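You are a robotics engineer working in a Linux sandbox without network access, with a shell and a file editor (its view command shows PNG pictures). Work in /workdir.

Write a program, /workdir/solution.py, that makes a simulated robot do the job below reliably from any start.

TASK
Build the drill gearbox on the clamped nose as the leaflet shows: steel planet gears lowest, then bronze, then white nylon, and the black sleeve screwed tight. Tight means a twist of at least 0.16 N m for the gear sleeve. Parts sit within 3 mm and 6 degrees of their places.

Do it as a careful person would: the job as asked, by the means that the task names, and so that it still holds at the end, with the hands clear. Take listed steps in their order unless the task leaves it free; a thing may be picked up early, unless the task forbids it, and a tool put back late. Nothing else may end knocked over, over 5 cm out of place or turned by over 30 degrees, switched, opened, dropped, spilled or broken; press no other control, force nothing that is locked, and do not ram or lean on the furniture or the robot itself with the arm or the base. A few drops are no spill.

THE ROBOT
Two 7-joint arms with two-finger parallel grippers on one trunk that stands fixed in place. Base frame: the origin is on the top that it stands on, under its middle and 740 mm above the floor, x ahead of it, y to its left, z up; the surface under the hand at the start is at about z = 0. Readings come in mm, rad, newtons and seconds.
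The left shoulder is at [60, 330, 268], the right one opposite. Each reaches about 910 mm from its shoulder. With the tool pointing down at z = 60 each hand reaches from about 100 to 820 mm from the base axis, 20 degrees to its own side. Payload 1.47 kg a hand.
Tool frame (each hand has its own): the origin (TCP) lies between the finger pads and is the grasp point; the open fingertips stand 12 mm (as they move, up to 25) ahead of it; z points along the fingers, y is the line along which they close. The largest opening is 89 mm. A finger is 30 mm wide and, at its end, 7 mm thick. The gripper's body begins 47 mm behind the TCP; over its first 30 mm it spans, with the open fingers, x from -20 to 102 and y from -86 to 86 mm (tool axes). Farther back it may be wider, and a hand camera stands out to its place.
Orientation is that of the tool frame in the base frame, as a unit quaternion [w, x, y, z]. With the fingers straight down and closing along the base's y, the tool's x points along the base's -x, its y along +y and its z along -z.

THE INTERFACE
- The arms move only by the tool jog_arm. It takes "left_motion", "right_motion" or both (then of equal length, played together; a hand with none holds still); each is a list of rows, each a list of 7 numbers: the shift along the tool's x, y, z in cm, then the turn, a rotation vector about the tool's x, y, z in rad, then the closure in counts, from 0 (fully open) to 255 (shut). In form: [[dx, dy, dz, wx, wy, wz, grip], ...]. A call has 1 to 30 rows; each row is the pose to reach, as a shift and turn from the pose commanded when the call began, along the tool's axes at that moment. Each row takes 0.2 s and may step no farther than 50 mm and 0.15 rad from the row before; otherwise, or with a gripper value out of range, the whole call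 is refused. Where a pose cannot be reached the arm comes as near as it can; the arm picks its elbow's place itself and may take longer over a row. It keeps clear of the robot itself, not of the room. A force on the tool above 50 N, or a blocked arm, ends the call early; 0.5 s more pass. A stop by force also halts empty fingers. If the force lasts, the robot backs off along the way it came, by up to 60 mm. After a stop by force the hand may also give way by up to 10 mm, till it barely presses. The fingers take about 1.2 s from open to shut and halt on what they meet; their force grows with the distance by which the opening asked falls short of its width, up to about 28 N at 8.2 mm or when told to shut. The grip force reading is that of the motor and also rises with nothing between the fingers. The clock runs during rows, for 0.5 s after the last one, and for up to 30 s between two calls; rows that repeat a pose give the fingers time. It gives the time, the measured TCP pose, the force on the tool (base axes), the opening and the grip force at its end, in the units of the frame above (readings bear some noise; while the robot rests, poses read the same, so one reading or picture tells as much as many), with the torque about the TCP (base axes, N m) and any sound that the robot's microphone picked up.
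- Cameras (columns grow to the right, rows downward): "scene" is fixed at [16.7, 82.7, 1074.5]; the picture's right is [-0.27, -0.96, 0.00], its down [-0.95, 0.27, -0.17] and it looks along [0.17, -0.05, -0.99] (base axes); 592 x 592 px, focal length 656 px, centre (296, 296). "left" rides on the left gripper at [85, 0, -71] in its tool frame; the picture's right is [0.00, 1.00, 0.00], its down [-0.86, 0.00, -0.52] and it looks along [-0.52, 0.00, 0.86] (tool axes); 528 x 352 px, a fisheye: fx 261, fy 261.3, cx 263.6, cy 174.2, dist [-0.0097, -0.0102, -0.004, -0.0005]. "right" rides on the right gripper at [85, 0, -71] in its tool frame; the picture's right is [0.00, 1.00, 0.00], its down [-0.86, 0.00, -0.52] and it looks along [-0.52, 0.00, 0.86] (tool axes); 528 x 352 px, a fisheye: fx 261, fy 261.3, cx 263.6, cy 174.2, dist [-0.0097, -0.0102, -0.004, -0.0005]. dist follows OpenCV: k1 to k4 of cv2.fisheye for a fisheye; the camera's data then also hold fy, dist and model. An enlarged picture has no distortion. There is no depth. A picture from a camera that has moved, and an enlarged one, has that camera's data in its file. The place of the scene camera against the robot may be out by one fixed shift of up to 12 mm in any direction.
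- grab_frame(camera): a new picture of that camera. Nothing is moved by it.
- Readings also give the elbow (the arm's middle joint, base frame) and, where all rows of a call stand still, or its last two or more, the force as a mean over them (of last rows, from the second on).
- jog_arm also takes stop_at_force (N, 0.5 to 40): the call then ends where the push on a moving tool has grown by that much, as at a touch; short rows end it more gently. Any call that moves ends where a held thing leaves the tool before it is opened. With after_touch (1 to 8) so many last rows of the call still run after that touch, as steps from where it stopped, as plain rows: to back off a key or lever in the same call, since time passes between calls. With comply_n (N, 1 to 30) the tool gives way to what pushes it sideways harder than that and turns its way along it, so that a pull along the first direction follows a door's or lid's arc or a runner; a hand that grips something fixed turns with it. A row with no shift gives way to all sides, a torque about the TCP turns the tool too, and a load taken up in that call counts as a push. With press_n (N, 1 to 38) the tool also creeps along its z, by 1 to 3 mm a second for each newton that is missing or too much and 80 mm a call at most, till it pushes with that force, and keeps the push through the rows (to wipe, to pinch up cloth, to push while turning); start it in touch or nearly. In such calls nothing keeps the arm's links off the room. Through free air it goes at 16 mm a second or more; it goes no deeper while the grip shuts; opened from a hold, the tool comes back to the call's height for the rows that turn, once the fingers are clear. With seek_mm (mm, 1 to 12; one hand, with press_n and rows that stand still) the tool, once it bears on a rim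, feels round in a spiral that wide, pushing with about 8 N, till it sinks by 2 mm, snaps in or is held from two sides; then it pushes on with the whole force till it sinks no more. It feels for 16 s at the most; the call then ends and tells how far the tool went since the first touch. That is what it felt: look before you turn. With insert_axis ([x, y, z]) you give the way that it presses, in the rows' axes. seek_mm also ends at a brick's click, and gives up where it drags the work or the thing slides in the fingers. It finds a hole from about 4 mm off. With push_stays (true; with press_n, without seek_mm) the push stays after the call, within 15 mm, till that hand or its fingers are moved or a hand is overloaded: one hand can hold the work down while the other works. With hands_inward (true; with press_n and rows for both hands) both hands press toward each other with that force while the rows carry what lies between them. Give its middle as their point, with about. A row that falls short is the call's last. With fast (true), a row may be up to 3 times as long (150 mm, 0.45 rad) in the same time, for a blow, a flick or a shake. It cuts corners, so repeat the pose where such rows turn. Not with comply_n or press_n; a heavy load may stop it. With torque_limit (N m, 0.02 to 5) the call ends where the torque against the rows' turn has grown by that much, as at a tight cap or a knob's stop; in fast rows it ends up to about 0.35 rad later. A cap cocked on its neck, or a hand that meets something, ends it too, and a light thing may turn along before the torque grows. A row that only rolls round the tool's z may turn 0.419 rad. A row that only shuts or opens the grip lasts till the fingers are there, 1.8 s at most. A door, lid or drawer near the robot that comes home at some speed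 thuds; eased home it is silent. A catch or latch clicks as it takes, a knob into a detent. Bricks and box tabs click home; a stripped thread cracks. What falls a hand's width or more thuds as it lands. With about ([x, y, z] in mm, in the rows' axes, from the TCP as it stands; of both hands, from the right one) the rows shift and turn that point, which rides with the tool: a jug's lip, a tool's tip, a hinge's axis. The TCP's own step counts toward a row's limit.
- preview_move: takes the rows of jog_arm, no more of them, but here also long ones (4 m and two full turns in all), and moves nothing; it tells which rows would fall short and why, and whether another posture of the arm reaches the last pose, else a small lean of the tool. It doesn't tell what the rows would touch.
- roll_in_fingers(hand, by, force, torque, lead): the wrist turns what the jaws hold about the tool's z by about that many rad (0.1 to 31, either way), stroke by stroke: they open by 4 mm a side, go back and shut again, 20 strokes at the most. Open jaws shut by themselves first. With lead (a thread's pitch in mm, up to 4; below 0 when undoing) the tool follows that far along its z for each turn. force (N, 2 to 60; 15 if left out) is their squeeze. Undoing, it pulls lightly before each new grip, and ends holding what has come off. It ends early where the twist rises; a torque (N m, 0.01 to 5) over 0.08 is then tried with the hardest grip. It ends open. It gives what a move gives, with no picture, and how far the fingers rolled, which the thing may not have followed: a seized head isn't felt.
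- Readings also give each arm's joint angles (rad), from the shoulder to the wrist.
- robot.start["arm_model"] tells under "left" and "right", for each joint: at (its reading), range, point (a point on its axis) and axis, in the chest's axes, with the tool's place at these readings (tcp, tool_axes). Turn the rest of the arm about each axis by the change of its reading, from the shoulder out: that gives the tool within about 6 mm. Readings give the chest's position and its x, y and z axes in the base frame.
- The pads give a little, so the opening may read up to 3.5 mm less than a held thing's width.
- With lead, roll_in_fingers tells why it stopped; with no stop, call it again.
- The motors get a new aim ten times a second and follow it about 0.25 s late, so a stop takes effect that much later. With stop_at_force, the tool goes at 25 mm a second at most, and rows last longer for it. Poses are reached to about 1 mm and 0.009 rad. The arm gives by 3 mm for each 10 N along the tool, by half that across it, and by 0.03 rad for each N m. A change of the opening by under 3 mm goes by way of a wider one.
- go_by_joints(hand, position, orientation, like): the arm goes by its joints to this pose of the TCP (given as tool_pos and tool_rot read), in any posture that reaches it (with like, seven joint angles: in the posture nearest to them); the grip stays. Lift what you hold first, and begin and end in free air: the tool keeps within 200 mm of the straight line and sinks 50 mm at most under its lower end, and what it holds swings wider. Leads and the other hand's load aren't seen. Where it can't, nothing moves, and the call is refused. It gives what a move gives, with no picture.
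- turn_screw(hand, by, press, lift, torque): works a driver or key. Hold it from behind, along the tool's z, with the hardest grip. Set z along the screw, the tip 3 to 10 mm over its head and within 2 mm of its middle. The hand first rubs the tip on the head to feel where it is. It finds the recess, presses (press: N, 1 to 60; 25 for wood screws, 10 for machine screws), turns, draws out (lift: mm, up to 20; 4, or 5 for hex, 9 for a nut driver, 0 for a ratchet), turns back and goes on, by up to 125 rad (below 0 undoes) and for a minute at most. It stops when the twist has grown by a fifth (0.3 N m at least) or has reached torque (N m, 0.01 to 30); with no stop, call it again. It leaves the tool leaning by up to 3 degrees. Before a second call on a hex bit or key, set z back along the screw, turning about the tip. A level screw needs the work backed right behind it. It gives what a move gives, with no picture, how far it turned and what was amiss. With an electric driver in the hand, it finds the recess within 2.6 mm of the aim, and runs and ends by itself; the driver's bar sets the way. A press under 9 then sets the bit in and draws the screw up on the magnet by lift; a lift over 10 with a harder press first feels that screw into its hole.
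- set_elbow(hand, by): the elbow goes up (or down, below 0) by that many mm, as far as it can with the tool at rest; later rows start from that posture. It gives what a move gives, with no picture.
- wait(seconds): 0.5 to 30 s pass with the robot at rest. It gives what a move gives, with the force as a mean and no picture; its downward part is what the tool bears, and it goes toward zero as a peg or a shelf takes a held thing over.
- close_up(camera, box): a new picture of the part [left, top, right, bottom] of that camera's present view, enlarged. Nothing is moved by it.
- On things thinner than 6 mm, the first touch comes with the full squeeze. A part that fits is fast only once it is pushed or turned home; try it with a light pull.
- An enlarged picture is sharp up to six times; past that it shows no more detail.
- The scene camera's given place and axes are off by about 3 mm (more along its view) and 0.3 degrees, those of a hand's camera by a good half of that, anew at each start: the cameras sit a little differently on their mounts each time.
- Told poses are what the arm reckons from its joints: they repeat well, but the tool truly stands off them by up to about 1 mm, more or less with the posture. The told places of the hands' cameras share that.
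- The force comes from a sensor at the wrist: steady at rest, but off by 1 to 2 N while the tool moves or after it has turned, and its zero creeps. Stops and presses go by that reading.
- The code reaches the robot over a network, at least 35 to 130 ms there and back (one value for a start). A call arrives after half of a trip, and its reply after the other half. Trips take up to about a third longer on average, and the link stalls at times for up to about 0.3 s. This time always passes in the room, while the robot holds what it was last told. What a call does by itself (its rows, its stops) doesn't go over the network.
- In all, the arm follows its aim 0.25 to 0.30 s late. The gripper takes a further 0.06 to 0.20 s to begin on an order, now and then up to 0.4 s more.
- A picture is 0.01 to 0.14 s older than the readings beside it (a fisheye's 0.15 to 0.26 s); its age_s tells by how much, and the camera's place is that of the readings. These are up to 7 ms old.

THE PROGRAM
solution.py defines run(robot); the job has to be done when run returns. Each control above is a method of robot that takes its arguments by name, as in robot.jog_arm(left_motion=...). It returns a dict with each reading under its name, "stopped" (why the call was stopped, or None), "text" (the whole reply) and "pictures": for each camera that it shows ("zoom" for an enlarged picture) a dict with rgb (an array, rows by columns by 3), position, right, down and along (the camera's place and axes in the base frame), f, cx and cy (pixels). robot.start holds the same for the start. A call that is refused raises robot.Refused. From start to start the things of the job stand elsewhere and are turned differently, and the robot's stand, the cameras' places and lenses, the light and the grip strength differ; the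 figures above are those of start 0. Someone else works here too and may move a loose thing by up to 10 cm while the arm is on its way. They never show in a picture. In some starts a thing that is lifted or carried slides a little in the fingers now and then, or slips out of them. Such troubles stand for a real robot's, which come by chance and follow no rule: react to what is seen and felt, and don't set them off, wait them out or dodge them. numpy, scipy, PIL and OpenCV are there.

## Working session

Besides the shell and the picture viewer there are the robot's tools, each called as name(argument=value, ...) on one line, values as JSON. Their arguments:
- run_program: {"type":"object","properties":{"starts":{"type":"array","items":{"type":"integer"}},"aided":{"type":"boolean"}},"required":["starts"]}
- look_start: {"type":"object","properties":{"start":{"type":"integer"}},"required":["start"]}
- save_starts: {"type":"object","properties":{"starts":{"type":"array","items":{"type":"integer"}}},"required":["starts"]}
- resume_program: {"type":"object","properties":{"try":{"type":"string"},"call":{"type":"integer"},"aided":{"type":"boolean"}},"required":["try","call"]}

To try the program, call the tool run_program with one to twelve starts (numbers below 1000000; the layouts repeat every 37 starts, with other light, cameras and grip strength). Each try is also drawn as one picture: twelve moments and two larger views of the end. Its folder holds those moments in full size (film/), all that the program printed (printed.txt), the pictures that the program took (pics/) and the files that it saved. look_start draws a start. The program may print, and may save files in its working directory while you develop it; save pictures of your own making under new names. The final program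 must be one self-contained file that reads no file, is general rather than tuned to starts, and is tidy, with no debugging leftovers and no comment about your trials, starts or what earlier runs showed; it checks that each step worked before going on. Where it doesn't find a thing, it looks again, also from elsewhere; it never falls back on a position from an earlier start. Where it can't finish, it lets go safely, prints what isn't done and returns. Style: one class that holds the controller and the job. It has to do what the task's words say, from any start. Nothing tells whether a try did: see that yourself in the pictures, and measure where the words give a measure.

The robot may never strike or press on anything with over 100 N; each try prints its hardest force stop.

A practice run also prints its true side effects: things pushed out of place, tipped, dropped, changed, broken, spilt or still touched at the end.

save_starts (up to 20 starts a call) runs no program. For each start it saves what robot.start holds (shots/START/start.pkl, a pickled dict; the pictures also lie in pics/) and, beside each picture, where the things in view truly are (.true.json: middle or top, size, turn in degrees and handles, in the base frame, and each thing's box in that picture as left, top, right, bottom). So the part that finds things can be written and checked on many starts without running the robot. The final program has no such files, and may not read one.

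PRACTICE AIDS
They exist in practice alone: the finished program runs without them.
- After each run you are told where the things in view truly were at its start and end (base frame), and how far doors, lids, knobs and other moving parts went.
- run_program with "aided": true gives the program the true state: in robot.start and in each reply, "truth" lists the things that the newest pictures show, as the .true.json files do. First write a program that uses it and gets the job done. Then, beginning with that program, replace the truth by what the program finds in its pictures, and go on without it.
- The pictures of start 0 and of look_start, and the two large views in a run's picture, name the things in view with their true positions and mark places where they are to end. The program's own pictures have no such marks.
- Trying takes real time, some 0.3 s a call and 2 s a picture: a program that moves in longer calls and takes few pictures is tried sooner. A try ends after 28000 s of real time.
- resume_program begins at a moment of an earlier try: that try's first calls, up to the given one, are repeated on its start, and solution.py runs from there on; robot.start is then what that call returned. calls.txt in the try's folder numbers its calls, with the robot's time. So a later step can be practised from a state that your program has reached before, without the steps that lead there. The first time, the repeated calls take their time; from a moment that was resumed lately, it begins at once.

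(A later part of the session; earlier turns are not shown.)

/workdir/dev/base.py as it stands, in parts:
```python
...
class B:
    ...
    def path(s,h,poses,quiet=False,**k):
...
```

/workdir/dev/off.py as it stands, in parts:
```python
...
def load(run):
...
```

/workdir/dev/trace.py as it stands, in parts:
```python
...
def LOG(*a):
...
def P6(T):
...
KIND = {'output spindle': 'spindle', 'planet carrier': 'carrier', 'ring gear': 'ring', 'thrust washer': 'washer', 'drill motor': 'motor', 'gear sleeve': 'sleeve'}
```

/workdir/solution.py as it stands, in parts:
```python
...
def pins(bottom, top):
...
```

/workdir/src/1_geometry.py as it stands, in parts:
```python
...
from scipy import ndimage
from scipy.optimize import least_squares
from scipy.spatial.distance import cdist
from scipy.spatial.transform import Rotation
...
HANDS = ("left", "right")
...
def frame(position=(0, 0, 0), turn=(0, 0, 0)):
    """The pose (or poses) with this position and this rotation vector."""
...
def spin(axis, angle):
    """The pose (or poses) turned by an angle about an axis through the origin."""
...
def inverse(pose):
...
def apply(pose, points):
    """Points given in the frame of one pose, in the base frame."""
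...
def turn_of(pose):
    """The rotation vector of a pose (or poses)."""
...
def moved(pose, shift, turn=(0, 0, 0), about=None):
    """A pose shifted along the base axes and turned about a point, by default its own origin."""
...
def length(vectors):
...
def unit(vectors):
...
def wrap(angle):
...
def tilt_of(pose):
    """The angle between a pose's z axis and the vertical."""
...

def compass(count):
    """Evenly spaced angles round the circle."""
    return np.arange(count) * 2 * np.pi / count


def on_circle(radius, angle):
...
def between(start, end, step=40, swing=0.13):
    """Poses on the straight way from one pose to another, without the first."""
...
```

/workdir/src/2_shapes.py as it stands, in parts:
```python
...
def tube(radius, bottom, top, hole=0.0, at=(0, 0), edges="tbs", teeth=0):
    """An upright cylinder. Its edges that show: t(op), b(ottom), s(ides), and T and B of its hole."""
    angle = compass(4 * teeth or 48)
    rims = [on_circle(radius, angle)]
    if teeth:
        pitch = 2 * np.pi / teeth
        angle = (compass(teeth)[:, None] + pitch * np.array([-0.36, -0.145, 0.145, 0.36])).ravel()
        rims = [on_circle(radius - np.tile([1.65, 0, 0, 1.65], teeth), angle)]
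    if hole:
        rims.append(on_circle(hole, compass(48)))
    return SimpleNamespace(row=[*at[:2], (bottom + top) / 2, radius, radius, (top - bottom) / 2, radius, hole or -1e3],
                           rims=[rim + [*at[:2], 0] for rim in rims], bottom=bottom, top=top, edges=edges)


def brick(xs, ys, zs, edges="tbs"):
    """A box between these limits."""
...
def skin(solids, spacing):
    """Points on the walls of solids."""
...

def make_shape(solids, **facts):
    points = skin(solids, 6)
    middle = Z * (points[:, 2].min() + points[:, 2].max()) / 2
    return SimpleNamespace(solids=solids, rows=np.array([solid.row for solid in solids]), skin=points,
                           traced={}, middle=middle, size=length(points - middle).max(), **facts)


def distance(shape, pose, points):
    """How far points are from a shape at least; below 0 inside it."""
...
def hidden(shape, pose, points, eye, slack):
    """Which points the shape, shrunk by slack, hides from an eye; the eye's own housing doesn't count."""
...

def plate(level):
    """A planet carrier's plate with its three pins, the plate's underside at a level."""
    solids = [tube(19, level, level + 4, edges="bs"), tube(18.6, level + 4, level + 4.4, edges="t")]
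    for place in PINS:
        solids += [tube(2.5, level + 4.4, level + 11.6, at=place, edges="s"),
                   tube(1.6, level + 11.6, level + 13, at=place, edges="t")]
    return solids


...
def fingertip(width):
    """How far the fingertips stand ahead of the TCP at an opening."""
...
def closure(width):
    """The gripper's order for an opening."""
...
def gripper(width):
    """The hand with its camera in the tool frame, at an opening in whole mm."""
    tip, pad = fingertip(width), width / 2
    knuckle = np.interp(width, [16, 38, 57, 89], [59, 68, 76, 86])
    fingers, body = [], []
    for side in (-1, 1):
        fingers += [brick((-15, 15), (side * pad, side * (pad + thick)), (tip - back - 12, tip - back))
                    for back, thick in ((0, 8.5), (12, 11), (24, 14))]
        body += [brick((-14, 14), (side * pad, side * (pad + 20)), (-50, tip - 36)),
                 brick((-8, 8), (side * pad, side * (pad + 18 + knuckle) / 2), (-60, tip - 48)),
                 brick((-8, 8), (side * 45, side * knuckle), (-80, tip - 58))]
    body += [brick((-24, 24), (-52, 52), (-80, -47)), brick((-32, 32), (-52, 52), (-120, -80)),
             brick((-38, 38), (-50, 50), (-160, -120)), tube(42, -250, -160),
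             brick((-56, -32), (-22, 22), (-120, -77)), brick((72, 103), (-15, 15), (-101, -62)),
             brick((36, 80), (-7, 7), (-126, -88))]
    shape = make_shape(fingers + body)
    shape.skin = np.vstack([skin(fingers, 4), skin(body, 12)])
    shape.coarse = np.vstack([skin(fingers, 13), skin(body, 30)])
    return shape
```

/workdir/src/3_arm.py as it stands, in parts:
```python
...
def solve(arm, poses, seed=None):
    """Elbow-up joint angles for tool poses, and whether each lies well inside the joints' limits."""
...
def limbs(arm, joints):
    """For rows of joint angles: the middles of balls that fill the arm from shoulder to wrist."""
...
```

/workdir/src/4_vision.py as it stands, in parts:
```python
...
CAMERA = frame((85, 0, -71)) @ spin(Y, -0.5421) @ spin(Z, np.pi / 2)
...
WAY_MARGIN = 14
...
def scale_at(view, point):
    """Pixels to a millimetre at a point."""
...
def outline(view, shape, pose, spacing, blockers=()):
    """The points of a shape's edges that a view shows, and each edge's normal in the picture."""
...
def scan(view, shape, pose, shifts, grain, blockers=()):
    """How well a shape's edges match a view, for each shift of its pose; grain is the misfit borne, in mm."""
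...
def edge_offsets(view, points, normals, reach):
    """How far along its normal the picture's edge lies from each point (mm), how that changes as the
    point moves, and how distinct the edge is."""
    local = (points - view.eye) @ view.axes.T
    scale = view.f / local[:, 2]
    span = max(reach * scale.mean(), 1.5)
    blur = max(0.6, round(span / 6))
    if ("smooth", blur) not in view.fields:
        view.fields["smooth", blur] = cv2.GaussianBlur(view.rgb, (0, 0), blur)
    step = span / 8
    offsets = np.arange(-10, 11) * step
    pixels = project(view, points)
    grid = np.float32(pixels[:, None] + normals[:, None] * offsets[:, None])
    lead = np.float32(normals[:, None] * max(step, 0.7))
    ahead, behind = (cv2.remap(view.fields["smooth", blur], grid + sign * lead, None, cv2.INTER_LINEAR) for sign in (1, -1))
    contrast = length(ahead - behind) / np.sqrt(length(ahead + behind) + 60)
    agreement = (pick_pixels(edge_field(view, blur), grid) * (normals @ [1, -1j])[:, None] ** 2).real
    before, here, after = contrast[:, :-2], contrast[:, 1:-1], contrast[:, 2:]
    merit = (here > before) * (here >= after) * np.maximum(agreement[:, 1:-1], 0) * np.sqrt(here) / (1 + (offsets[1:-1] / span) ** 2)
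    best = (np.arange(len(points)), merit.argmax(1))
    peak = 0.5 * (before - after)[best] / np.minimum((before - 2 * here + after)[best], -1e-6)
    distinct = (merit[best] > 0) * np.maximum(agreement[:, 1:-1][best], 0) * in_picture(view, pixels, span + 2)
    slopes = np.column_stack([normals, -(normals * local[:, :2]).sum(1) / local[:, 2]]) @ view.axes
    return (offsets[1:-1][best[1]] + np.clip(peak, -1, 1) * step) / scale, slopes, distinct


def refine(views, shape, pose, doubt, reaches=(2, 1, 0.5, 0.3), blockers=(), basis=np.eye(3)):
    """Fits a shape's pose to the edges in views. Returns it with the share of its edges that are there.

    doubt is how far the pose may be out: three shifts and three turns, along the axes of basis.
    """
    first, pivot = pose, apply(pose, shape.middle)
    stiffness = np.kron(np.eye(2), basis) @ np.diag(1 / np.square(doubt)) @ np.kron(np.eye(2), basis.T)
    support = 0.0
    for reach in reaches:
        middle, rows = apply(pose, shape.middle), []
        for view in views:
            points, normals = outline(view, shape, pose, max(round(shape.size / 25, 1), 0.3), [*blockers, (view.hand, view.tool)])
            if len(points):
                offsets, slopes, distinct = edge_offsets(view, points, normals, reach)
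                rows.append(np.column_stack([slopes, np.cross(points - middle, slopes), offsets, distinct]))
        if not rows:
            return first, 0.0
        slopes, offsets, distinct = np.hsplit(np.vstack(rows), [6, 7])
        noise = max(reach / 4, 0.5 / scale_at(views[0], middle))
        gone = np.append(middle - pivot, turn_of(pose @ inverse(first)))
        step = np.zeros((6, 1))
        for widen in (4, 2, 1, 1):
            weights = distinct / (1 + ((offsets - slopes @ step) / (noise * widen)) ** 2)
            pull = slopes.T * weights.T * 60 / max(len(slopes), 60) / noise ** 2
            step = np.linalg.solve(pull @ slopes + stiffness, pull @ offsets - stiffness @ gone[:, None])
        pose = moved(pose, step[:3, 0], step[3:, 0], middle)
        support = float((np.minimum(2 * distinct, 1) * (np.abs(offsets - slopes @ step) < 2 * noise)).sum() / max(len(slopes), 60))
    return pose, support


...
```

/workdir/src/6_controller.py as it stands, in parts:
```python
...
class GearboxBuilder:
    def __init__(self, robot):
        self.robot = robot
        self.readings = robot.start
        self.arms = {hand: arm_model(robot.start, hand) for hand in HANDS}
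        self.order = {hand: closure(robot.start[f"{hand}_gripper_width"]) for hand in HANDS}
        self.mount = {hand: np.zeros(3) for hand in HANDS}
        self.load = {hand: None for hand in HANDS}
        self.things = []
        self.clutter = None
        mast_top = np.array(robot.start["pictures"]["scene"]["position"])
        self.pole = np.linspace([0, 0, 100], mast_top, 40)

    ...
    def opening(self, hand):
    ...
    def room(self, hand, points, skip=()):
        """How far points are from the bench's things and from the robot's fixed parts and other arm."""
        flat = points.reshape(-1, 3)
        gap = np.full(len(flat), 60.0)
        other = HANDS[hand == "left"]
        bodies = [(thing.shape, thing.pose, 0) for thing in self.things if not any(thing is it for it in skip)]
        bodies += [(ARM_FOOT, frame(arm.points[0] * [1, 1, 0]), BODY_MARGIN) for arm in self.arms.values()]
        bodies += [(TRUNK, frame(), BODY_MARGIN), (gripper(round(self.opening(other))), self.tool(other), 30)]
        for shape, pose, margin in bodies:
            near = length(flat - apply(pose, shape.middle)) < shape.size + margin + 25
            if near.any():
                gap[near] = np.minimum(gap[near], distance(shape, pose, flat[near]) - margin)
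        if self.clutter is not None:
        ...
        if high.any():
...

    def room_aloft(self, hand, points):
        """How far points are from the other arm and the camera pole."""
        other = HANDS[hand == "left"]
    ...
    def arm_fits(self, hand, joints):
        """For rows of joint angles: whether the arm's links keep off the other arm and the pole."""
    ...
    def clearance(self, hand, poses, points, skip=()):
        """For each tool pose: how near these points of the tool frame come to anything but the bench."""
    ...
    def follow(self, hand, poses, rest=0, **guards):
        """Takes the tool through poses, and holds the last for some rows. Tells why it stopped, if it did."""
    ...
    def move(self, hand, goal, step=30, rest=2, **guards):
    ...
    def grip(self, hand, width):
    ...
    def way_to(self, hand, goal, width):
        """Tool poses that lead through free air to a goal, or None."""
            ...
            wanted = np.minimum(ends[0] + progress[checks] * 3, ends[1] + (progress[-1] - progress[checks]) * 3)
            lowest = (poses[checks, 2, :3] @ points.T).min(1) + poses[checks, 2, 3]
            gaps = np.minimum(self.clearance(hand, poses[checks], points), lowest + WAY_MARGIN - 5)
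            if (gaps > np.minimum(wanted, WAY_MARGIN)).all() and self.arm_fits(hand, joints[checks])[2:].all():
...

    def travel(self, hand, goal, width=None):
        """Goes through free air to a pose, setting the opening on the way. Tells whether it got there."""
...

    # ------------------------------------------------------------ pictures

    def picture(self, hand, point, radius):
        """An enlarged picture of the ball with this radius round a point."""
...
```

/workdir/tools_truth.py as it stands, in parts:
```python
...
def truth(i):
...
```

View /tmp/m.png

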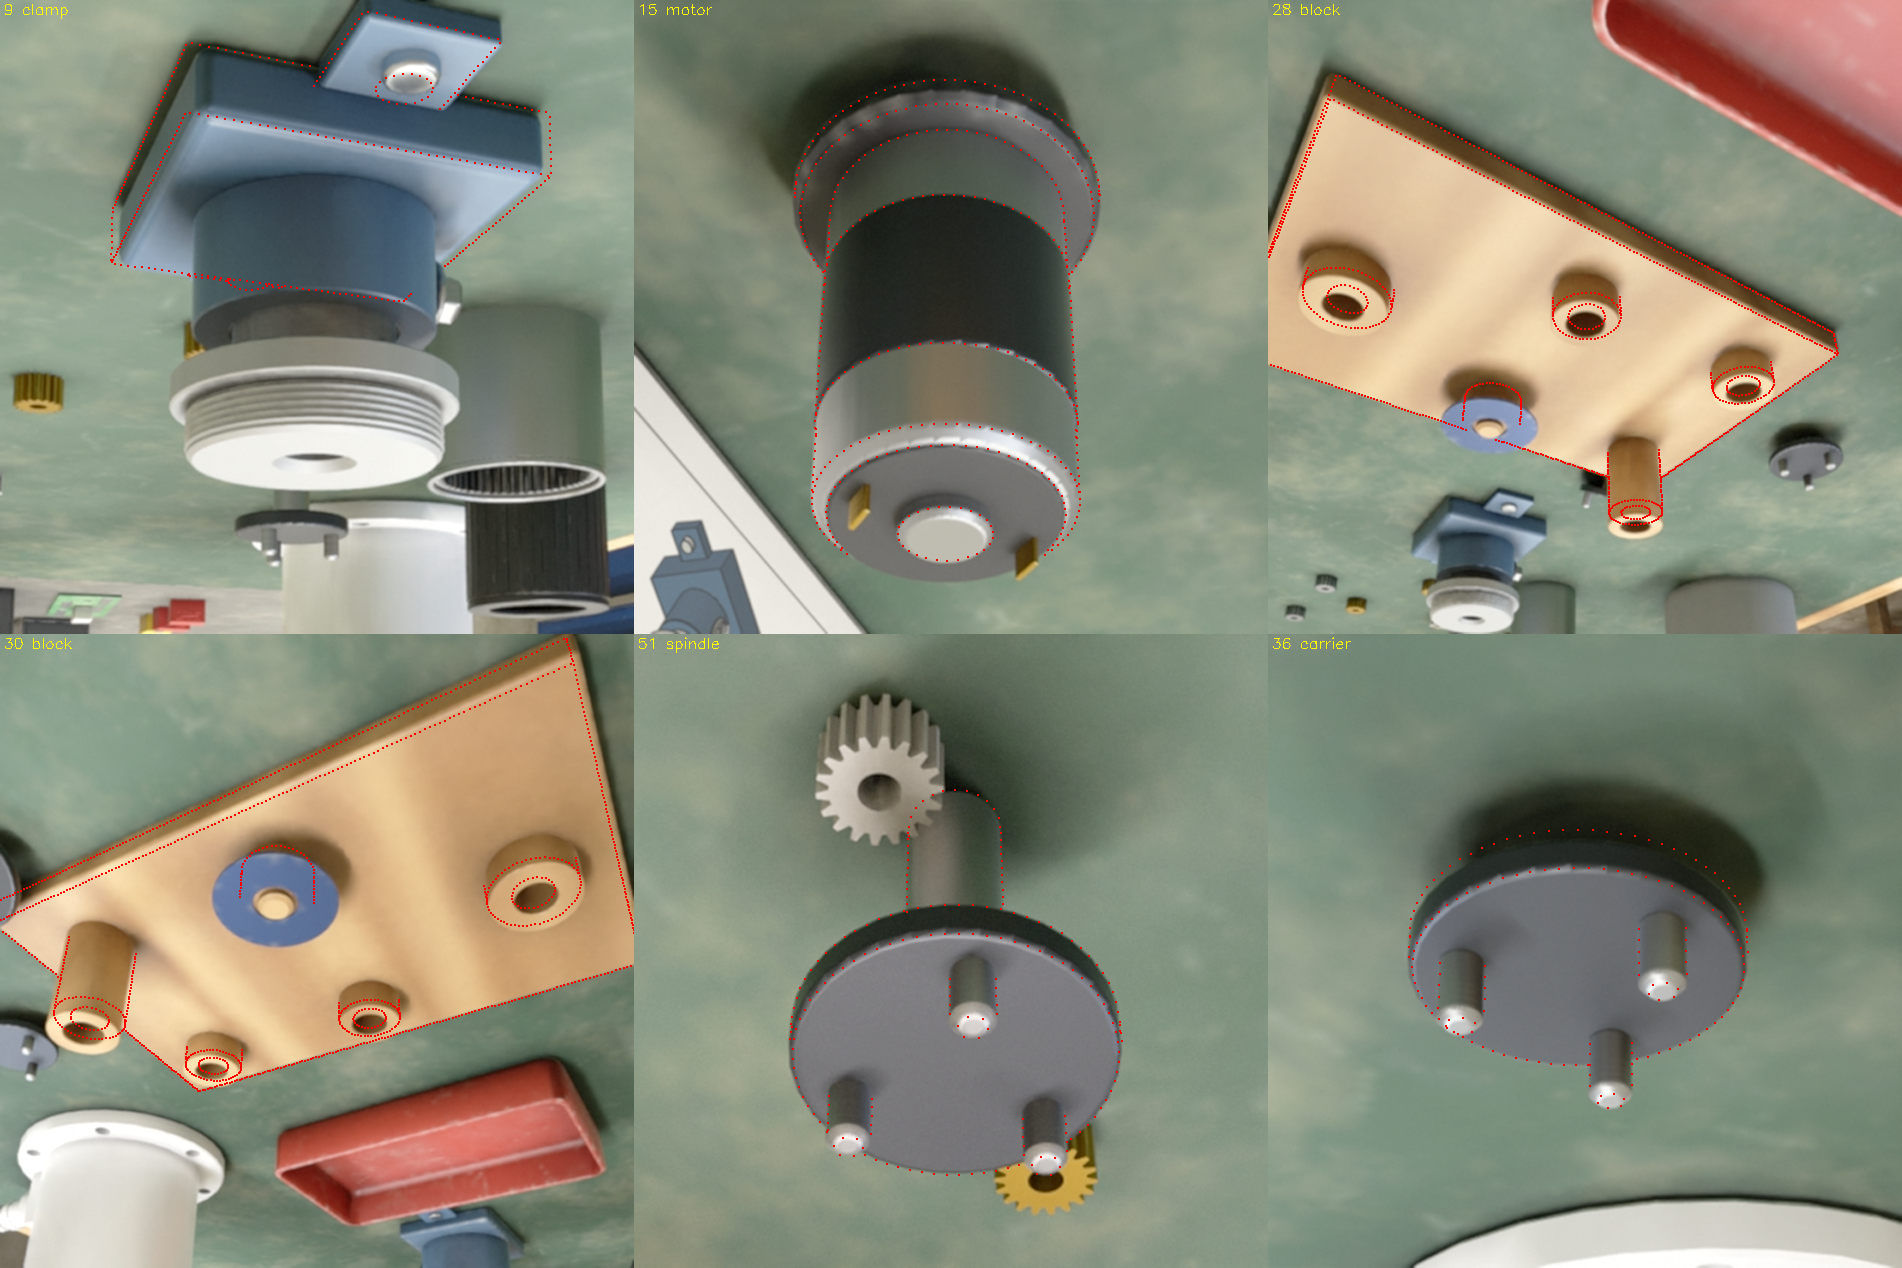

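```bash
cd /workdir
python3 - <<'E'
p='/workdir/src/2_shapes.py'; s=open(p).read()
a=s.index('def plate('); b=s.index('TRUNK =')
s=s[:a]+'''def plate(bottom, top):
    """A planet carrier's plate with its three pins."""
    solids = [tube(19, bottom, top - 0.4, edges="bs"), tube(18.55, top - 0.4, top, edges="t")]
    for place in PINS:
        solids += [tube(2.5, top, top + 7.2, at=place, edges="s"), tube(1.5, top + 7.2, top + 8.6, at=place, edges="t")]
    return solids


def part(solids, width, hold, bite, entry, enough, **facts):
    """A part, upright on its underside. The fingers close on it to width, at the level hold, with their
    tips bite beyond that. It meets its mate entry above its seat, and may be let go enough above it."""
    return make_shape(solids, width=width, hold=hold, bite=bite, entry=entry, enough=enough, **facts)


PINS = on_circle(13.125, compass(3))
SHAPES = {
    "gear": part([tube(7.93, 0, 9, hole=2.7, teeth=18, edges="tT")], 14, 6.8, 3.6, 8.6, 5.5, folds=18,
                 rough=make_shape([tube(7.2, 0, 9, hole=2.7, edges="tbsTB")])),
    "carrier": part([tube(6, 0, 9.8, edges="b"), *plate(9.8, 12.9)], 38, 11.3, 4, 9, 5.5, folds=3),
    "spindle": part([tube(6, 0, 40, edges="bs"), *plate(40, 44.4)], 38, 42, 6, 40, 32, folds=3),
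    "ring": part([tube(24.5, 0, 41.2, hole=20.5, edges="bs"), tube(24.45, 41.2, 43, hole=22.8, edges="tT")], 49, 33, 10, 40, 3),
    "washer": part([tube(22, 0, 1.2, hole=8, edges="tT")], 44, 0.6, 3, 2, 7),
    "motor": part([tube(6, 0, 10, edges=""), tube(24.6, 10, 13, edges="bs"), tube(23.5, 13, 14, edges="t"),
                   tube(18.75, 14, 28, edges="bs"), tube(19, 28, 56.2), tube(18.75, 56.2, 69.8, edges="ts"),
                   tube(16.65, 69.8, 71.6, edges="t"), tube(6.6, 71.6, 74.3, edges="t"),
                   tube(14, 71.6, 76, hole=12, edges="")], 38, 50, 11, 10, 2),
    "sleeve": part([tube(28.8, 0, 55, hole=25, edges="bs"), tube(28.5, 55, 57.8, hole=19.4, edges="tT")], 57.5, 54, 4, 118, 12),
    "nose": make_shape([tube(23.9, 59.8, 62, hole=8.28, edges="tT"), tube(24.9, 51.4, 59.8, hole=6.17, edges="T"),
                        tube(28.35, 46, 51.4), tube(24.2, 13, 36, edges="s"), tube(17, 36, 46, edges="")]),
    "clamp": make_shape([brick((-34, 34), (-34, 34), (0, 12.5)), brick((-12, 12), (-58, 58), (0, 3.5), edges="t"),
                         *(tube(4.8, 3.5, 7, at=(0, y), edges="t") for y in (-46, 46)), tube(24, 12.5, 36, edges=""),
                         brick((-30, -24), (-6, 6), (20, 33), edges=""), tube(25, 36, 62, edges="")], folds=2),
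    "block": make_shape([brick((-109, 109), (-109, 29), (0, 12)), tube(13, 12, 25.3, edges=""),
                         tube(6, 25.3, 29.5, edges=""), tube(13, 12, 55, hole=7, at=(-80, 0), edges="tsT"),
                         tube(13, 12, 24, hole=7, at=(-80, -80), edges="tT"), tube(13, 12, 24, hole=7, at=(0, -80), edges="tT"),
                         tube(16, 12, 24.5, hole=7.3, at=(80, -40), edges="tT")], folds=1),
}
'''+s[b:]
s=s.replace("[-0.36, -0.145, 0.145, 0.36]","[-0.372, -0.155, 0.155, 0.372]").replace("[1.65, 0, 0, 1.65]","[1.6, 0, 0, 1.6]")
s=s.replace("def make_shape(solids, **facts):\n","def make_shape(solids, folds=0, rough=None, **facts):\n    \"\"\"A shape that looks the same so many times in a turn (0: it is round); rough is its look from afar.\"\"\"\n").replace("traced={}, middle","folds=folds, rough=rough, traced={}, middle")
s=s.replace("    shape.coarse =","    shape.corners = skin(fingers + body, 100)\n    shape.coarse =")
open(p,'w').write(s)

p='/workdir/src/4_vision.py'; s=open(p).read()
s=s.replace('''    """How far along its normal the picture's edge lies from each point (mm), how that changes as the
    point moves, and how distinct the edge is."""''','''    """How far along its normal the picture's edge lies from each point (mm), how that changes as the
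    point moves, how distinct the edge is, and toward which side it gets darker."""''')
s=s.replace('''    return (offsets[1:-1][best[1]] + np.clip(peak, -1, 1) * step) / scale, slopes, distinct
''','''    darker = ((behind - ahead).sum(-1) / (behind + ahead + 1).sum(-1))[:, 1:-1][best]
    return (offsets[1:-1][best[1]] + np.clip(peak, -1, 1) * step) / scale, slopes, distinct, np.tanh(6 * darker) / scale
''')
a=s.index('def refine(')
s=s[:a]+'''def refine(views, shape, pose, doubt, reaches, blockers=(), basis=np.eye(3), expected=None):
    """Fits a shape's pose to the edges in views. Returns it with the share of its edges that are there.

    doubt is how far it may be from the expected pose: three shifts and three turns, along the axes of
    basis. Bright faces bleed a little into dark ones; by how much is fitted along with the pose.
    """
    expected = pose if expected is None else expected
    axes = block_diag(basis, basis, 1)
    stiffness = axes @ np.diag(1 / np.square([*doubt, 0.3])) @ axes.T
    support = 0.0
    for reach in reaches:
        middle, rows = apply(pose, shape.middle), []
        for view in views:
            points, normals = outline(view, shape, pose, max(round(shape.size / 25, 1), 0.3), [*blockers, (view.hand, view.tool)])
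            if len(points):
                offsets, slopes, distinct, darker = edge_offsets(view, points, normals, reach)
                rows.append(np.column_stack([slopes, np.cross(points - middle, slopes), darker, offsets, distinct]))
        if not rows:
            return pose, 0.0
        slopes, offsets, distinct = np.hsplit(np.vstack(rows), [7, 8])
        noise = max(reach / 4, 0.6 / scale_at(views[0], middle))
        gone = np.array([*(middle - apply(expected, shape.middle)), *leaning(expected, pose), 0])
        step = np.zeros((7, 1))
        for widen in (4, 2, 1, 1):
            weights = distinct / (1 + ((offsets - slopes @ step) / (noise * widen)) ** 2)
            pull = slopes.T * weights.T * 60 / max(len(slopes), 60) / noise ** 2
            step = np.linalg.solve(pull @ slopes + stiffness, pull @ offsets - stiffness @ gone[:, None])
        pose = moved(pose, step[:3, 0], step[3:6, 0], middle)
        support = float((np.minimum(2 * distinct, 1) * (np.abs(offsets - slopes @ step) < 2 * noise)).sum() / max(len(slopes), 60))
    return pose, support


def spread(reach, step, across=X, along=Y):
    """Shifts on a square grid."""
    ticks = np.arange(-int(reach / step), int(reach / step) + 1) * step
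    return (ticks[:, None, None] * across + ticks[:, None] * along).reshape(-1, 3)


def best_match(view, shape, poses, shifts, grain, blockers=()):
    """The best of some poses at the best of some shifts, with its score."""
    scores = np.array([scan(view, shape, pose, shifts, grain, blockers) for pose in poses])
    which, where = np.unravel_index(scores.argmax(), scores.shape)
    return moved(poses[which], shifts[where]), float(scores.max())


def locate(view, shape, guesses, shifts, doubt, blockers=(), basis=np.eye(3)):
    """Finds a shape in a close view near one of some poses. Returns its pose and the share of its edges seen."""
    cover = [*blockers, (view.hand, view.tool)]
    pose, _ = best_match(view, shape.rough or shape, guesses, shifts, 0.7, cover)
    reaches = (2, 1.2, 0.7, 0.4, 0.3)
    if shape.folds > 2:
        count, grain = (6, 0.25) if shape.rough else (20, 0.6)
        turned = pose @ spin(Z, compass(count) / shape.folds)
        pose, _ = best_match(view, shape, turned, spread(5 * grain, grain, *view.axes[:2]), grain, cover)
        reaches = (0.5, 0.4, 0.3, 0.2) if shape.rough else reaches
    return refine([view], shape, pose, doubt, reaches, blockers, basis, guesses[0])


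'''
open(p,'w').write(s)

p='/workdir/src/1_geometry.py'; s=open(p).read()
s=s.replace("from scipy.optimize import least_squares\n","from scipy.linalg import block_diag\n")
s=s.replace('''def compass(''','''def leaning(pose, other):
    """The shortest turn that takes one pose's z axis to another's."""
    hinge = np.cross(pose[:3, 2], other[:3, 2])
    return unit(hinge) * np.arctan2(length(hinge), pose[:3, 2] @ other[:3, 2])


def lowest(poses, points):
    """The height of the lowest of some points that ride on a pose (or on each of some poses)."""
    return (poses[..., 2, :3] @ points.T).min(-1) + poses[..., 2, 3]


def compass(''')
open(p,'w').write(s)

p='/workdir/src/6_controller.py'; s=open(p).read()
s=s.replace('''        other = HANDS[hand == "left"]
        bodies = [(thing''','''        bodies = [(thing''').replace(''', (gripper(round(self.opening(other))), self.tool(other), 30)]''',']')
s=s.replace('''        other = HANDS[hand == "left"]
        balls = limbs(self.arms[other], np.array([self.readings[f"{other}_joint angles"]]))[0]
''','''        balls = self.parked[other_than(hand)]
''').replace('"""How far points are from the other arm and the camera pole."""','"""How far points are from the other arm, parked, and from the camera pole."""')
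s=s.replace('''        self.things = []
''','''        self.parked = {hand: limbs(arm, solve(arm, parking(arm))[0])[0] for hand, arm in self.arms.items()}
        self.working = set(HANDS)
        self.things = []
''')
s=s.replace('''            lowest = (poses[checks, 2, :3] @ points.T).min(1) + poses[checks, 2, 3]
            gaps = np.minimum(self.clearance(hand, poses[checks], points), lowest + WAY_MARGIN - 5)''','''            gaps = np.minimum(self.clearance(hand, poses[checks], points), lowest(poses[checks], points) + WAY_MARGIN - 5)''')
a=s.index('    def travel('); b=s.index('    # ------------------------------------------------------------ pictures')
s=s[:a]+'''    def go(self, hand, goal, width=None):
        """Goes through free air to a pose, setting the opening on the way."""
        for _ in range(3):
            way = self.way_to(hand, goal, width or 0)
            if way is None:
                raise RuntimeError("there is no free way for the hand")
            if width is not None:
                self.order[hand] = closure(width)
            stopped = self.follow(hand, way, rest=3)
            if stopped:
                raise RuntimeError(f"the hand was stopped on its way ({stopped})")
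            miss = inverse(goal) @ self.tool(hand)
            if length(miss[:3, 3]) < 3 and length(turn_of(miss)) < 0.03:
                return
        raise RuntimeError("the arm falls short")

    def park(self, hand):
        if hand in self.working:
            self.go(hand, parking(self.arms[hand]))
            self.parked[hand] = limbs(self.arms[hand], self.joints(hand)[None])[0]
            self.working.discard(hand)

    def travel(self, hand, goal, width=None):
        """Parks the other arm, then goes to a pose."""
        self.park(other_than(hand))
        self.working.add(hand)
        self.go(hand, goal, width)

    def effort(self, hand, joints):
        """What it costs to reach rows of joint angles: the way there, and being near a joint's end."""
        way = np.abs(joints - self.readings[f"{hand}_joint angles"])[:, [0, 6]] @ [0.1, 0.06]
        cramped = np.maximum(joints[:, 3] - 2.95, 0) + np.maximum(0.9 - joints[:, 3], 0) + np.maximum(np.abs(joints[:, 6]) - 2.3, 0)
        return way + cramped + 0.1 * (hand not in self.working)

    def settle(self, hand, goal):
        """Brings the tool onto a pose more exactly than one move does."""
        for _ in range(4):
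            miss = (goal - self.tool(hand))[:3, 3]
            if length(miss[:2]) < 0.3:
                return
            self.move(hand, moved(goal, -0.3 * miss), rest=1)

'''+s[b:]
s+='''    def blockers(self, point, skip=()):
        """The shapes and poses of the things that may hide what is at a point."""
        return [(thing.shape, thing.pose) for thing in self.things if not any(thing is it for it in skip)
                and length(apply(thing.pose, thing.shape.middle) - point) < thing.shape.size + 90]

    def look(self, point, radius, away, slant, hands=HANDS, bearing=None):
        """Takes a picture of a point from so far away, slanting by about so much from the vertical."""
        turn, slants = (grid.ravel() for grid in np.meshgrid(compass(24), np.arange(0, 1.1, 0.15)))
        tools = frame(point) @ spin(Z, turn) @ spin(Y, slants) @ frame(Z * away) @ spin(Y, -0.27) @ spin(X, np.pi) @ frame(-CAMERA[:3, 3])
        choices = []
        for hand in hands:
            joints, reached = solve(self.arms[hand], tools)
            costs = 2 * np.abs(slants - slant) + self.effort(hand, joints)
            if bearing is not None:
                costs += np.abs(wrap(turn - bearing))
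            choices += [(costs[k], hand, k, joints[k]) for k in np.flatnonzero(reached)]
        for _, hand, k, joints in sorted(choices, key=lambda choice: choice[0]):
            sight = np.linspace(point, apply(tools[k], CAMERA[:3, 3]), 30)[5:]
            if (self.clearance(hand, tools[k], gripper(89).coarse)[0] > 20 and self.arm_fits(hand, joints[None])[0]
                    and self.room(hand, sight, self.things).min() > 0):
                self.travel(hand, tools[k], 89)
                return self.picture(hand, point, radius)
        return None

    def calibrate(self, hand):
        """Finds how the camera sits on its mount, and where this arm has the nose, from looks all round it."""
        rows, seen = [], []
        outward = np.angle((self.nose.pose[:3, 3] - self.arms[hand].points[0]) @ [1, 1j, 0])
        for bearing in (-1.9, 0, 1.9):
            view = self.look(apply(self.nose.pose, Z * 55), 36, 165, 0.45, [hand], outward + bearing)
            if view:
                pose, support = locate(view, self.nose.shape, [self.nose.pose], spread(9, 1), [4, 4, 4, 0.003, 0.003, 0.01])
                if support > 0.5:
                    rows.append(np.hstack([np.eye(3)[:, :2], -view.tool[:3, :3]]))
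                    seen.append(pose[:3, 3] - self.nose.pose[:3, 3])
        if not rows:
            raise RuntimeError("the nose isn't where it was seen")
        rows, seen = np.vstack(rows), np.concatenate(seen)
        found = np.linalg.solve(rows.T @ rows + np.diag([0, 0, 0.02, 0.02, 0.02]), rows.T @ seen)
        self.mount[hand] += found[2:]
        self.nose.pose = moved(self.nose.pose, [*found[:2], 0])

'''
open(p,'w').write(s)

p='/workdir/src/3_arm.py'; s=open(p).read()
s+='''def parking(arm):
    """The tool's pose while an arm waits, out on its own side."""
    shoulder = arm.points[0]
    return frame(shoulder + Z * 60) @ spin(Z, np.sign(shoulder[1]) * 0.95) @ frame(X * 390) @ spin(X, np.pi)


def other_than(hand):
    return HANDS[hand == "left"]


'''
open(p,'w').write(s)
E
cat > src/7_planner.py <<'E'
    # ------------------------------------------------------------ planning

    def placement(self, hand, shape, in_hand, targets):
        """The best way to set a part, held so, onto one of some targets; None if there is none.

        The tool's pose in it is that with the part right home; it is let go by release above that.
        """
        upright = inverse(in_hand)
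        hinge = unit(upright[:3, 1] * [1, 1, 0])
        opened = gripper(round(shape.width + LET_GO))
        choices = []
        for target, tilt in ((target, tilt) for target in targets for tilt in target.tilts):
            tools = spin(Z, compass(24)) @ spin(hinge, tilt) @ upright
            parts = tools[0] @ in_hand
            tools[:, :3, 3] += target.place - Z * lowest(parts, shape.skin)
            if tilt_of(tools[0]) < np.pi - MOST_LEAN:
                continue
            joints, reached = solve(self.arms[hand], tools)
            costs = 0.8 * (np.pi - tilt_of(tools[0])) + 0.3 * abs(tilt) + self.effort(hand, joints) + target.cost
            costs += 0.25 * (tools[:, :2, 0] @ unit(target.place - self.nose.pose[:3, 3] * [1, 1, 0] - Z * target.place[2])[:2] + 1) * target.on_pin
            choices += [(costs[k], tools[k], joints[k], target) for k in np.flatnonzero(reached)]
        best = None
        for cost, tool, joints, target in sorted(choices, key=lambda choice: choice[0]):
            if best and cost >= best.cost:
                break
            releases = np.array(target.releases, float)
            raised = frame(np.outer(releases, Z)) @ tool
            gaps = np.minimum(self.clearance(hand, raised, opened.skin, target.skip), lowest(raised, opened.corners))
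            totals = cost + target.haste * (releases - releases[0]) + 0.15 * np.maximum(2.5 - gaps, 0) + 100 * (gaps < 0.6)
            k = totals.argmin()
            above = frame(np.outer([0.5, 1], Z) * target.hover) @ tool
            if (totals[k] < (best.cost if best else 100) and self.clearance(hand, above, opened.coarse).min() > 2
                    and solve(self.arms[hand], above, joints)[1].all() and self.arm_fits(hand, joints[None])[0]):
                best = SimpleNamespace(cost=totals[k], tool=tool, release=releases[k], target=target)
        return best

    def plan(self, thing, targets, skip=()):
        """The best grasp of a thing with which it can be set onto one of the targets, or None."""
        shape, axis = thing.shape, thing.pose[:3, 2]
        level = unit(np.cross(Z, axis) if abs(axis[2]) < 0.997 else np.cross(axis, X))
        base = thing.pose.copy()
        base[:3, :2] = np.column_stack([np.cross(level, axis), level])
        lean, side = (grid.ravel() for grid in np.meshgrid(wrap(compass(24)), [0, -6, 6, -8.5, 8.5, -11.5, 11.5]))
        pad = np.outer(side, X) + Z * (fingertip(shape.width) - shape.bite)
        holds = frame(Z * shape.hold) @ spin(Y, lean) @ spin(X, np.pi) @ frame(-pad)
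        tools = (base @ spin(Z, compass(24))[:, None] @ holds).reshape(-1, 4, 4)
        hold = np.arange(len(tools)) % len(holds)
        closed = gripper(round(shape.width))
        slant, skew, floor = np.pi - tilt_of(tools), np.abs(tools[:, 2, 1]), lowest(tools, closed.corners)
        costs = 0.6 * slant + 2 * skew + (0.004 * side ** 2 / shape.width * 14)[hold] + 0.15 * np.maximum(2.5 - floor, 0)
        order = np.flatnonzero((slant < MOST_LEAN) & (skew < 0.55) & (floor > 0.9))
        placements, choices = {}, []
        for hand in HANDS:
            joints, reached = solve(self.arms[hand], tools[order])
            totals = costs[order] + self.effort(hand, joints) + 0.8 * np.maximum(np.abs(lean[hold[order]]) - targets[0].slack, 0)
            choices += [(totals[k], hand, order[k], joints[k]) for k in np.flatnonzero(reached)]
        best = None
        for bound, hand, k, joints in sorted(choices, key=lambda choice: choice[0]):
            if best and bound >= best.cost - 0.25:
                break
            key = hand, hold[k]
            if placements.get(key, True) is None or any(self.tried(thing, tools[k], hand)):
                continue
            grasp = self.try_grasp(hand, thing, tools[k], joints, skip)
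            if grasp is None:
                continue
            if key not in placements:
                placements[key] = self.placement(hand, shape, inverse(holds[hold[k]]), targets)
            if placements[key]:
                grasp.cost += costs[k] + self.effort(hand, joints[None])[0] + placements[key].cost
                best = grasp if best is None or grasp.cost < best.cost else best
        return best

    def tried(self, thing, tool, hand):
        """For each grasp of a thing that failed: whether this one is much the same."""
        return [hand == used and length(turn_of(inverse(failed) @ tool)) < 0.2 for used, failed in thing.failures]

    def try_grasp(self, hand, thing, tool, joints, skip):
        """A grasp at this tool pose with the best opening and its cost, or None if something is in the way."""
        shape = thing.shape
        if self.clearance(hand, tool, gripper(round(shape.width + 5)).coarse, [thing, *skip])[0] < 0.8:
            return None
        back = 30 + fingertip(shape.width) - apply(inverse(tool) @ thing.pose, shape.skin)[:, 2].min()
        way = tool @ frame(np.outer([0, 0.15, 0.3, 0.5, 0.75, 1], -Z * back))
        closed = gripper(round(shape.width))
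        squeezed = self.clearance(hand, tool, closed.skin, [thing, *skip])[0]
        carried = apply(inverse(tool) @ thing.pose, shape.skin)
        best = None
        for gap, cost in ((4.5, 0), (2.5, 0.35)):
            opened = gripper(round(shape.width + 2 * gap))
            room = min(self.clearance(hand, way[:2], opened.skin, [thing, *skip]).min(), squeezed + 1.5,
                       self.clearance(hand, way[2:], opened.coarse, [thing, *skip]).min())
            cost += 0.12 * max(6 - room, 0) + 0.4 * max(2 - room, 0)
            if room > 0.8 and (best is None or cost < best.cost):
                best = SimpleNamespace(cost=cost, hand=hand, tool=tool, standoff=way[-1], opening=shape.width + 2 * gap)
        if best is None or distance(gripper(round(best.opening)), np.eye(4), carried).min() < 0.5:
            return None
        lifted = frame(Z * LIFT) @ way[:4]
        eye = apply(way[-1], CAMERA[:3, 3])
        unseen = np.any([hidden(*other, apply(thing.pose, shape.skin[::5]), eye, 0) for other in self.blockers(tool[:3, 3], [thing, *skip])] or [[0]], 0)
        best.cost += 2 * max(unseen.mean() - 0.25, 0)
        fits = (self.clearance(hand, lifted, carried, [thing, *skip]).min() > -1 and unseen.mean() < 0.7
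                and self.clearance(hand, lifted, closed.coarse, [thing, *skip]).min() > 0.5
                and solve(self.arms[hand], way[-1], joints)[1][0] and self.arm_fits(hand, joints[None])[0])
        return best if fits else None

    # ------------------------------------------------------------ picking

    def holds(self, hand, shape):
        return -4 < self.opening(hand) - shape.width < 2.5

    def inspect(self, hand, thing):
        """Looks closely at a loose thing and corrects its pose. Tells whether it is there."""
        shape = thing.shape
        middle = apply(thing.pose, shape.middle)
        view = self.picture(hand, middle, shape.size + 9)
        blockers = self.blockers(middle, [thing])
        pose, support = locate(view, shape, [thing.pose], spread(9, 1), [4, 4, 1.5, 0.08, 0.08, 0.3], blockers)
        if tilt_of(pose) < 0.05 and abs(pose[2, 3]) < 2.5:
            standing = moved(pose, -Z * pose[2, 3], leaning(pose, frame()))
            pose, support = refine([view], shape, pose, [4, 4, 0.4, 0.004, 0.004, 0.3], (0.6, 0.3), blockers, expected=standing)
        if support < SEEN:
            return False
        thing.pose = pose
        return True

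    def pick(self, thing, targets):
        """Picks a thing up so that it can be set onto one of the targets. Returns the hand, or None if no grasp does."""
        grasp = self.plan(thing, targets)
        for _ in range(4):
            if grasp is None:
                return None
            self.travel(grasp.hand, grasp.standoff, grasp.opening)
            if not self.inspect(grasp.hand, thing):
                self.forget(thing)
                raise RuntimeError(f"the {thing.kind} isn't where it was")
            looked, grasp = grasp, self.plan(thing, targets)
            if grasp and grasp.hand == looked.hand:
                change = inverse(looked.standoff) @ grasp.standoff
                if length(change[:3, 3]) < 25 and length(turn_of(change)) < 0.3:
                    break
        else:
            raise RuntimeError(f"the {thing.kind} looks different each time")
        hand, shape = grasp.hand, thing.shape
        self.order[hand] = closure(grasp.opening)
        above = grasp.tool @ frame(-Z * (length((grasp.standoff - grasp.tool)[:3, 3]) - 24))
        self.move(hand, above)
        self.settle(hand, above)
        blocked = self.move(hand, grasp.tool, step=5, rest=1, stop_at_force=6)
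        if not blocked or length((grasp.tool - self.tool(hand))[:3, 3]) < 1.5:
            self.grip(hand, -1)
        if self.order[hand] < 255 or not self.holds(hand, shape):
            thing.failures.append((hand, grasp.tool))
            self.grip(hand, grasp.opening)
            self.move(hand, grasp.standoff)
            raise RuntimeError(f"the fingers didn't close on the {thing.kind}")
        thing.in_hand = inverse(self.tool(hand)) @ thing.pose
        thing.in_hand[1, 3] -= apply(thing.in_hand, Z * shape.hold)[1]
        self.forget(thing)
        self.load[hand] = thing
        lifted = moved(self.tool(hand), Z * LIFT)
        away = moved(grasp.standoff, Z * LIFT)
        self.follow(hand, between(self.tool(hand), lifted, 6) + between(lifted, away, 15))
        self.check_load(hand)
        return hand

    def forget(self, thing):
        self.things = [other for other in self.things if other is not thing]

    def check_load(self, hand):
        if not self.holds(hand, self.load[hand].shape):
            raise RuntimeError(f"the {self.load[hand].kind} slipped out")

    def measure_load(self, hand, view):
        """Corrects where the held thing sits in the fingers from a view. Returns by how far it was out."""
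        thing = self.load[hand]
        shape, axes = thing.shape, view.tool[:3, :3]
        expected = view.tool @ thing.in_hand
        pivot = apply(expected, Z * shape.hold)
        near = np.array([across * axes[:, 1] + down * axes[:, 2] for across in (-0.7, 0, 0.7) for down in np.arange(-2, 2.1, 0.7)])
        pose, support = locate(view, shape, [expected], near, [0.6, 1, 0.8, 0.03, 0.06, 0.3], basis=axes)
        if support < 0.65:
            wide = np.array([across * axes[:, 1] + down * axes[:, 2] for across in (-1, 0, 1) for down in np.arange(-14, 14.1, 0.7)])
            guesses = [moved(expected, [0, 0, 0], axes[:, 1] * swing, pivot) for swing in (0, -0.1, 0.1, -0.2, 0.2, -0.35, 0.35, -0.5, 0.5)]
            slid, better = locate(view, shape, guesses, wide, [3, 1, 5, 0.05, 0.3, 0.3], basis=axes)
            if better > support:
                pose, support = slid, better
        if support < SEEN:
            raise RuntimeError(f"the {thing.kind} can't be made out in the fingers")
        thing.in_hand = inverse(view.tool) @ pose
        return pose

    # ------------------------------------------------------------ setting down

    def aim(self, hand, target):
        """Measures the held part and its seat in one picture. Returns the tool's pose with the part home."""
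        thing = self.load[hand]
        shape = thing.shape
        held = self.tool(hand) @ thing.in_hand
        points = np.vstack([apply(held, shape.skin), target.landmarks])
        middle = (points.min(0) + points.max(0)) / 2
        view = self.picture(hand, middle, length(points - middle).max() * 0.9 + 4)
        held = self.measure_load(hand, view)
        place = self.sight(view, target, [(shape, held)])
        return moved(view.tool, place - held[:3, 3], leaning(held, frame()), held[:3, 3])

    def sight(self, view, target, blockers):
        """Where a seat is, as one view has it."""
        base = target.base
        blockers = blockers + self.blockers(target.place, [base, self.clamp])
        doubt = [1.5, 1.5, 0.6, 0.015, 0.015, 0.3] if base.shape.folds else [1, 1, 0.6, 0.004, 0.004, 0.01]
        pose, support = locate(view, base.shape, [base.pose], spread(2, 0.7), doubt, blockers)
        if support > SEEN:
            if base.shape.folds:
                turns = pose @ spin(Z, compass(3))
                pose = turns[(turns[:, :3, 0] @ base.pose[:3, 0]).argmax()]
            self.carry_along(base, pose)
        return apply(base.pose, target.local)

    def carry_along(self, base, pose):
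        """Takes a seated part to a new pose, and the gears on its pins with it."""
        for thing in self.things:
            if getattr(thing, "base", None) is base and thing.kind == "gear":
                thing.pose = pose @ inverse(base.pose) @ thing.pose
        base.pose = pose

    def insert(self, hand, targets):
        """Lowers the held part onto a seat till it is in far enough. Returns that target."""
        thing = self.load[hand]
        shape = thing.shape
        way = self.placement(hand, shape, thing.in_hand, targets)
        if way is None:
            raise RuntimeError(f"the {thing.kind} can't be seated as it is held")
        target = way.target
        self.travel(hand, moved(way.tool, Z * target.hover))
        for across, along in MISSES:
            self.check_load(hand)
            home = self.aim(hand, target)
            home = moved(home, across * home[:3, 1] + along * unit(np.cross(home[:3, 1], Z)))
            poised = moved(home, Z * (shape.entry + 2.5))
            self.move(hand, poised, step=10)
            self.settle(hand, poised)
            self.move(hand, moved(home, Z * way.release), step=1.5 if shape.entry < 12 else 4, rest=1, stop_at_force=4)
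            self.check_load(hand)
            height = (self.tool(hand) - home)[2, 3]
            LOG('insert', thing.kind, 'release', way.release, 'height %.2f' % height, P6(thing.in_hand))
            if height < max(shape.enough, way.release + 1):
                return target
            self.move(hand, moved(home, Z * target.hover), step=10, rest=3)
        raise RuntimeError(f"the {thing.kind} doesn't go in")

    def let_go(self, hand, rise):
        """Opens the fingers a little and takes them up and away."""
        thing, self.load[hand] = self.load[hand], None
        thing.pose = self.tool(hand) @ thing.in_hand
        self.things.append(thing)
        self.grip(hand, thing.shape.width + LET_GO)
        self.move(hand, moved(self.tool(hand), Z * rise), step=12, rest=3)
        return thing

    def seats(self, kind, base):
        """The free seats for a kind of part on a seated one."""
        shape = SHAPES[kind]
        places = [Z * SEAT_LEVELS[kind]]
        if kind == "gear":
            top = base.shape.solids[1].top
            taken = [thing.pose[:3, 3] for thing in self.things if getattr(thing, "base", None) is base]
            places = [pin + Z * top for pin in PINS if all(length(apply(base.pose, pin + Z * top) - at) > 10 for at in taken)]
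        elif kind == "carrier":
            places = [Z * base.shape.solids[1].top]
        rim = apply(base.pose, base.shape.skin[base.shape.skin[:, 2] > base.shape.skin[:, 2].max() - 13])
        lowest_release = {"gear": 2.5, "carrier": 1, "spindle": 2, "washer": 2}.get(kind, -2)
        return [SimpleNamespace(base=base, local=place, place=apply(base.pose, place), tilts=[0], cost=0, slack=0, skip=(),
                                on_pin=kind == "gear", landmarks=rim, hover=shape.entry + HOVER[kind],
                                releases=np.linspace(lowest_release, max(shape.enough - 0.5, lowest_release), 8), haste=0.5 / shape.enough)
                for place in places]

E
cat > src/5_constants.py <<'E'
LET_GO = 6
LIFT = 10
MOST_LEAN = 1.1
SEEN = 0.4
MISSES = [(0, 0), (0, 0), (0, 0.9), (0, -0.9), (0.7, 0), (-0.7, 0), (0, 1.8), (0, -1.8)]
SEAT_LEVELS = {"spindle": 22.2, "ring": 62, "washer": 41.2, "motor": 33, "sleeve": -41, "gear": 0, "carrier": 0}
HOVER = {"spindle": 12, "gear": 13, "carrier": 25, "ring": 12, "washer": 25, "motor": 25, "sleeve": 12}


E
cat > dev/aid.py <<'E'

def from_truth(b, i, nose):
    import sys; sys.path.insert(0, '/workdir')
    from tools_truth import truth
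    def thing(kind, pose, metal=None):
        t = SimpleNamespace(kind=kind, shape=SHAPES[kind], pose=pose, metal=metal, failures=[]); b.things.append(t); return t
    b.nose = thing('nose', frame([*nose, 0])); b.clamp = thing('clamp', frame([*nose, 0]))
    for t in truth(i):
        kind = KIND.get(t['name'], 'gear')
        th = thing(kind, frame([*t['centre'][:2], 25.3 if kind == 'washer' else 0], Z * np.radians(t['yaw'])), t['name'].split()[0])
        if kind == 'washer': thing('block', frame([*t['centre'][:2], 0], Z * -0.047))
        if kind == 'carrier' and t['tilt'] > 20:
            th.pose = frame([t['centre'][0], t['centre'][1], 10.5]) @ spin(X, -0.56) @ frame(-Z * 10.5)
def parts(b, kind, metal=None):
    return [t for t in b.things if t.kind == kind and metal in (None, t.metal) and not hasattr(t, 'base')]
def verify(b, hand, th, target):
    seat = frame(apply(target.base.pose, target.local))
    view = b.picture(hand, apply(seat, th.shape.middle), th.shape.size + 14)
    pose, support = locate(view, th.shape, [seat], spread(2, .7, X, Y), [1, 1, 2, .05, .05, .3], b.blockers(seat[:3, 3], [th, b.clamp]))
    LOG('VERIFY', th.kind, P6(pose), 'seat', P6(seat), '%.2f' % support, [(t['name'][:8], t['centre'], t['tilt']) for t in (getattr(b, 'truth', None) or []) if t['centre'][2] > 45][-2:])
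    th.pose = pose; th.base = target.base
def step(b, kind, base, metal=None):
    th = parts(b, kind, metal)[0]; t = _time.time()
    hand = b.pick(th, b.seats(kind, base)); LOG('picked', kind, hand, P6(th.pose), P6(th.in_hand))
    target = b.insert(hand, b.seats(kind, base))
    b.let_go(hand, 25 + (th.shape.skin[:, 2].max() - th.shape.hold)); verify(b, hand, th, target); LOG('step took %.1f' % (_time.time() - t), _spent)
    return th
def dump(b, name):
    _pickle.dump(dict(things=b.things, mount=b.mount, order=b.order, working=b.working, parked=b.parked, nose=b.nose, clamp=b.clamp), open(name + '.pkl', 'wb')); LOG('DUMP', name, _N[0])
def restore(b, path):
    b.__dict__.update(_pickle.load(open(path, 'rb')))
    for t in b.things: t.shape = SHAPES[t.kind]
E
cat dev/aid.py >> dev/trace.py
cat > dev/e9.py <<'E'
def run(robot):
    b=GearboxBuilder(robot); from_truth(b,0,(220,-20))
    b.things.append(SimpleNamespace(kind='x',shape=make_shape([brick((425,700),(-300,300),(0,60)),brick((460,700),(-300,300),(0,120)),brick((500,700),(-300,300),(0,260))]),pose=frame())); SHAPES['x']=b.things[-1].shape
    for h in HANDS: b.park(h)
    for h in HANDS[::-1]: b.calibrate(h); LOG('cal',h,b.mount[h],P6(b.nose.pose))
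    base=step(b,'spindle',b.nose); dump(b,'s1')
    for k in range(3): step(b,'gear',base,'steel')
    dump(b,'s2')
    base=step(b,'carrier',base); dump(b,'s3')
E
./build.sh dev/e9.py
```

```text
1089 solution.py
```

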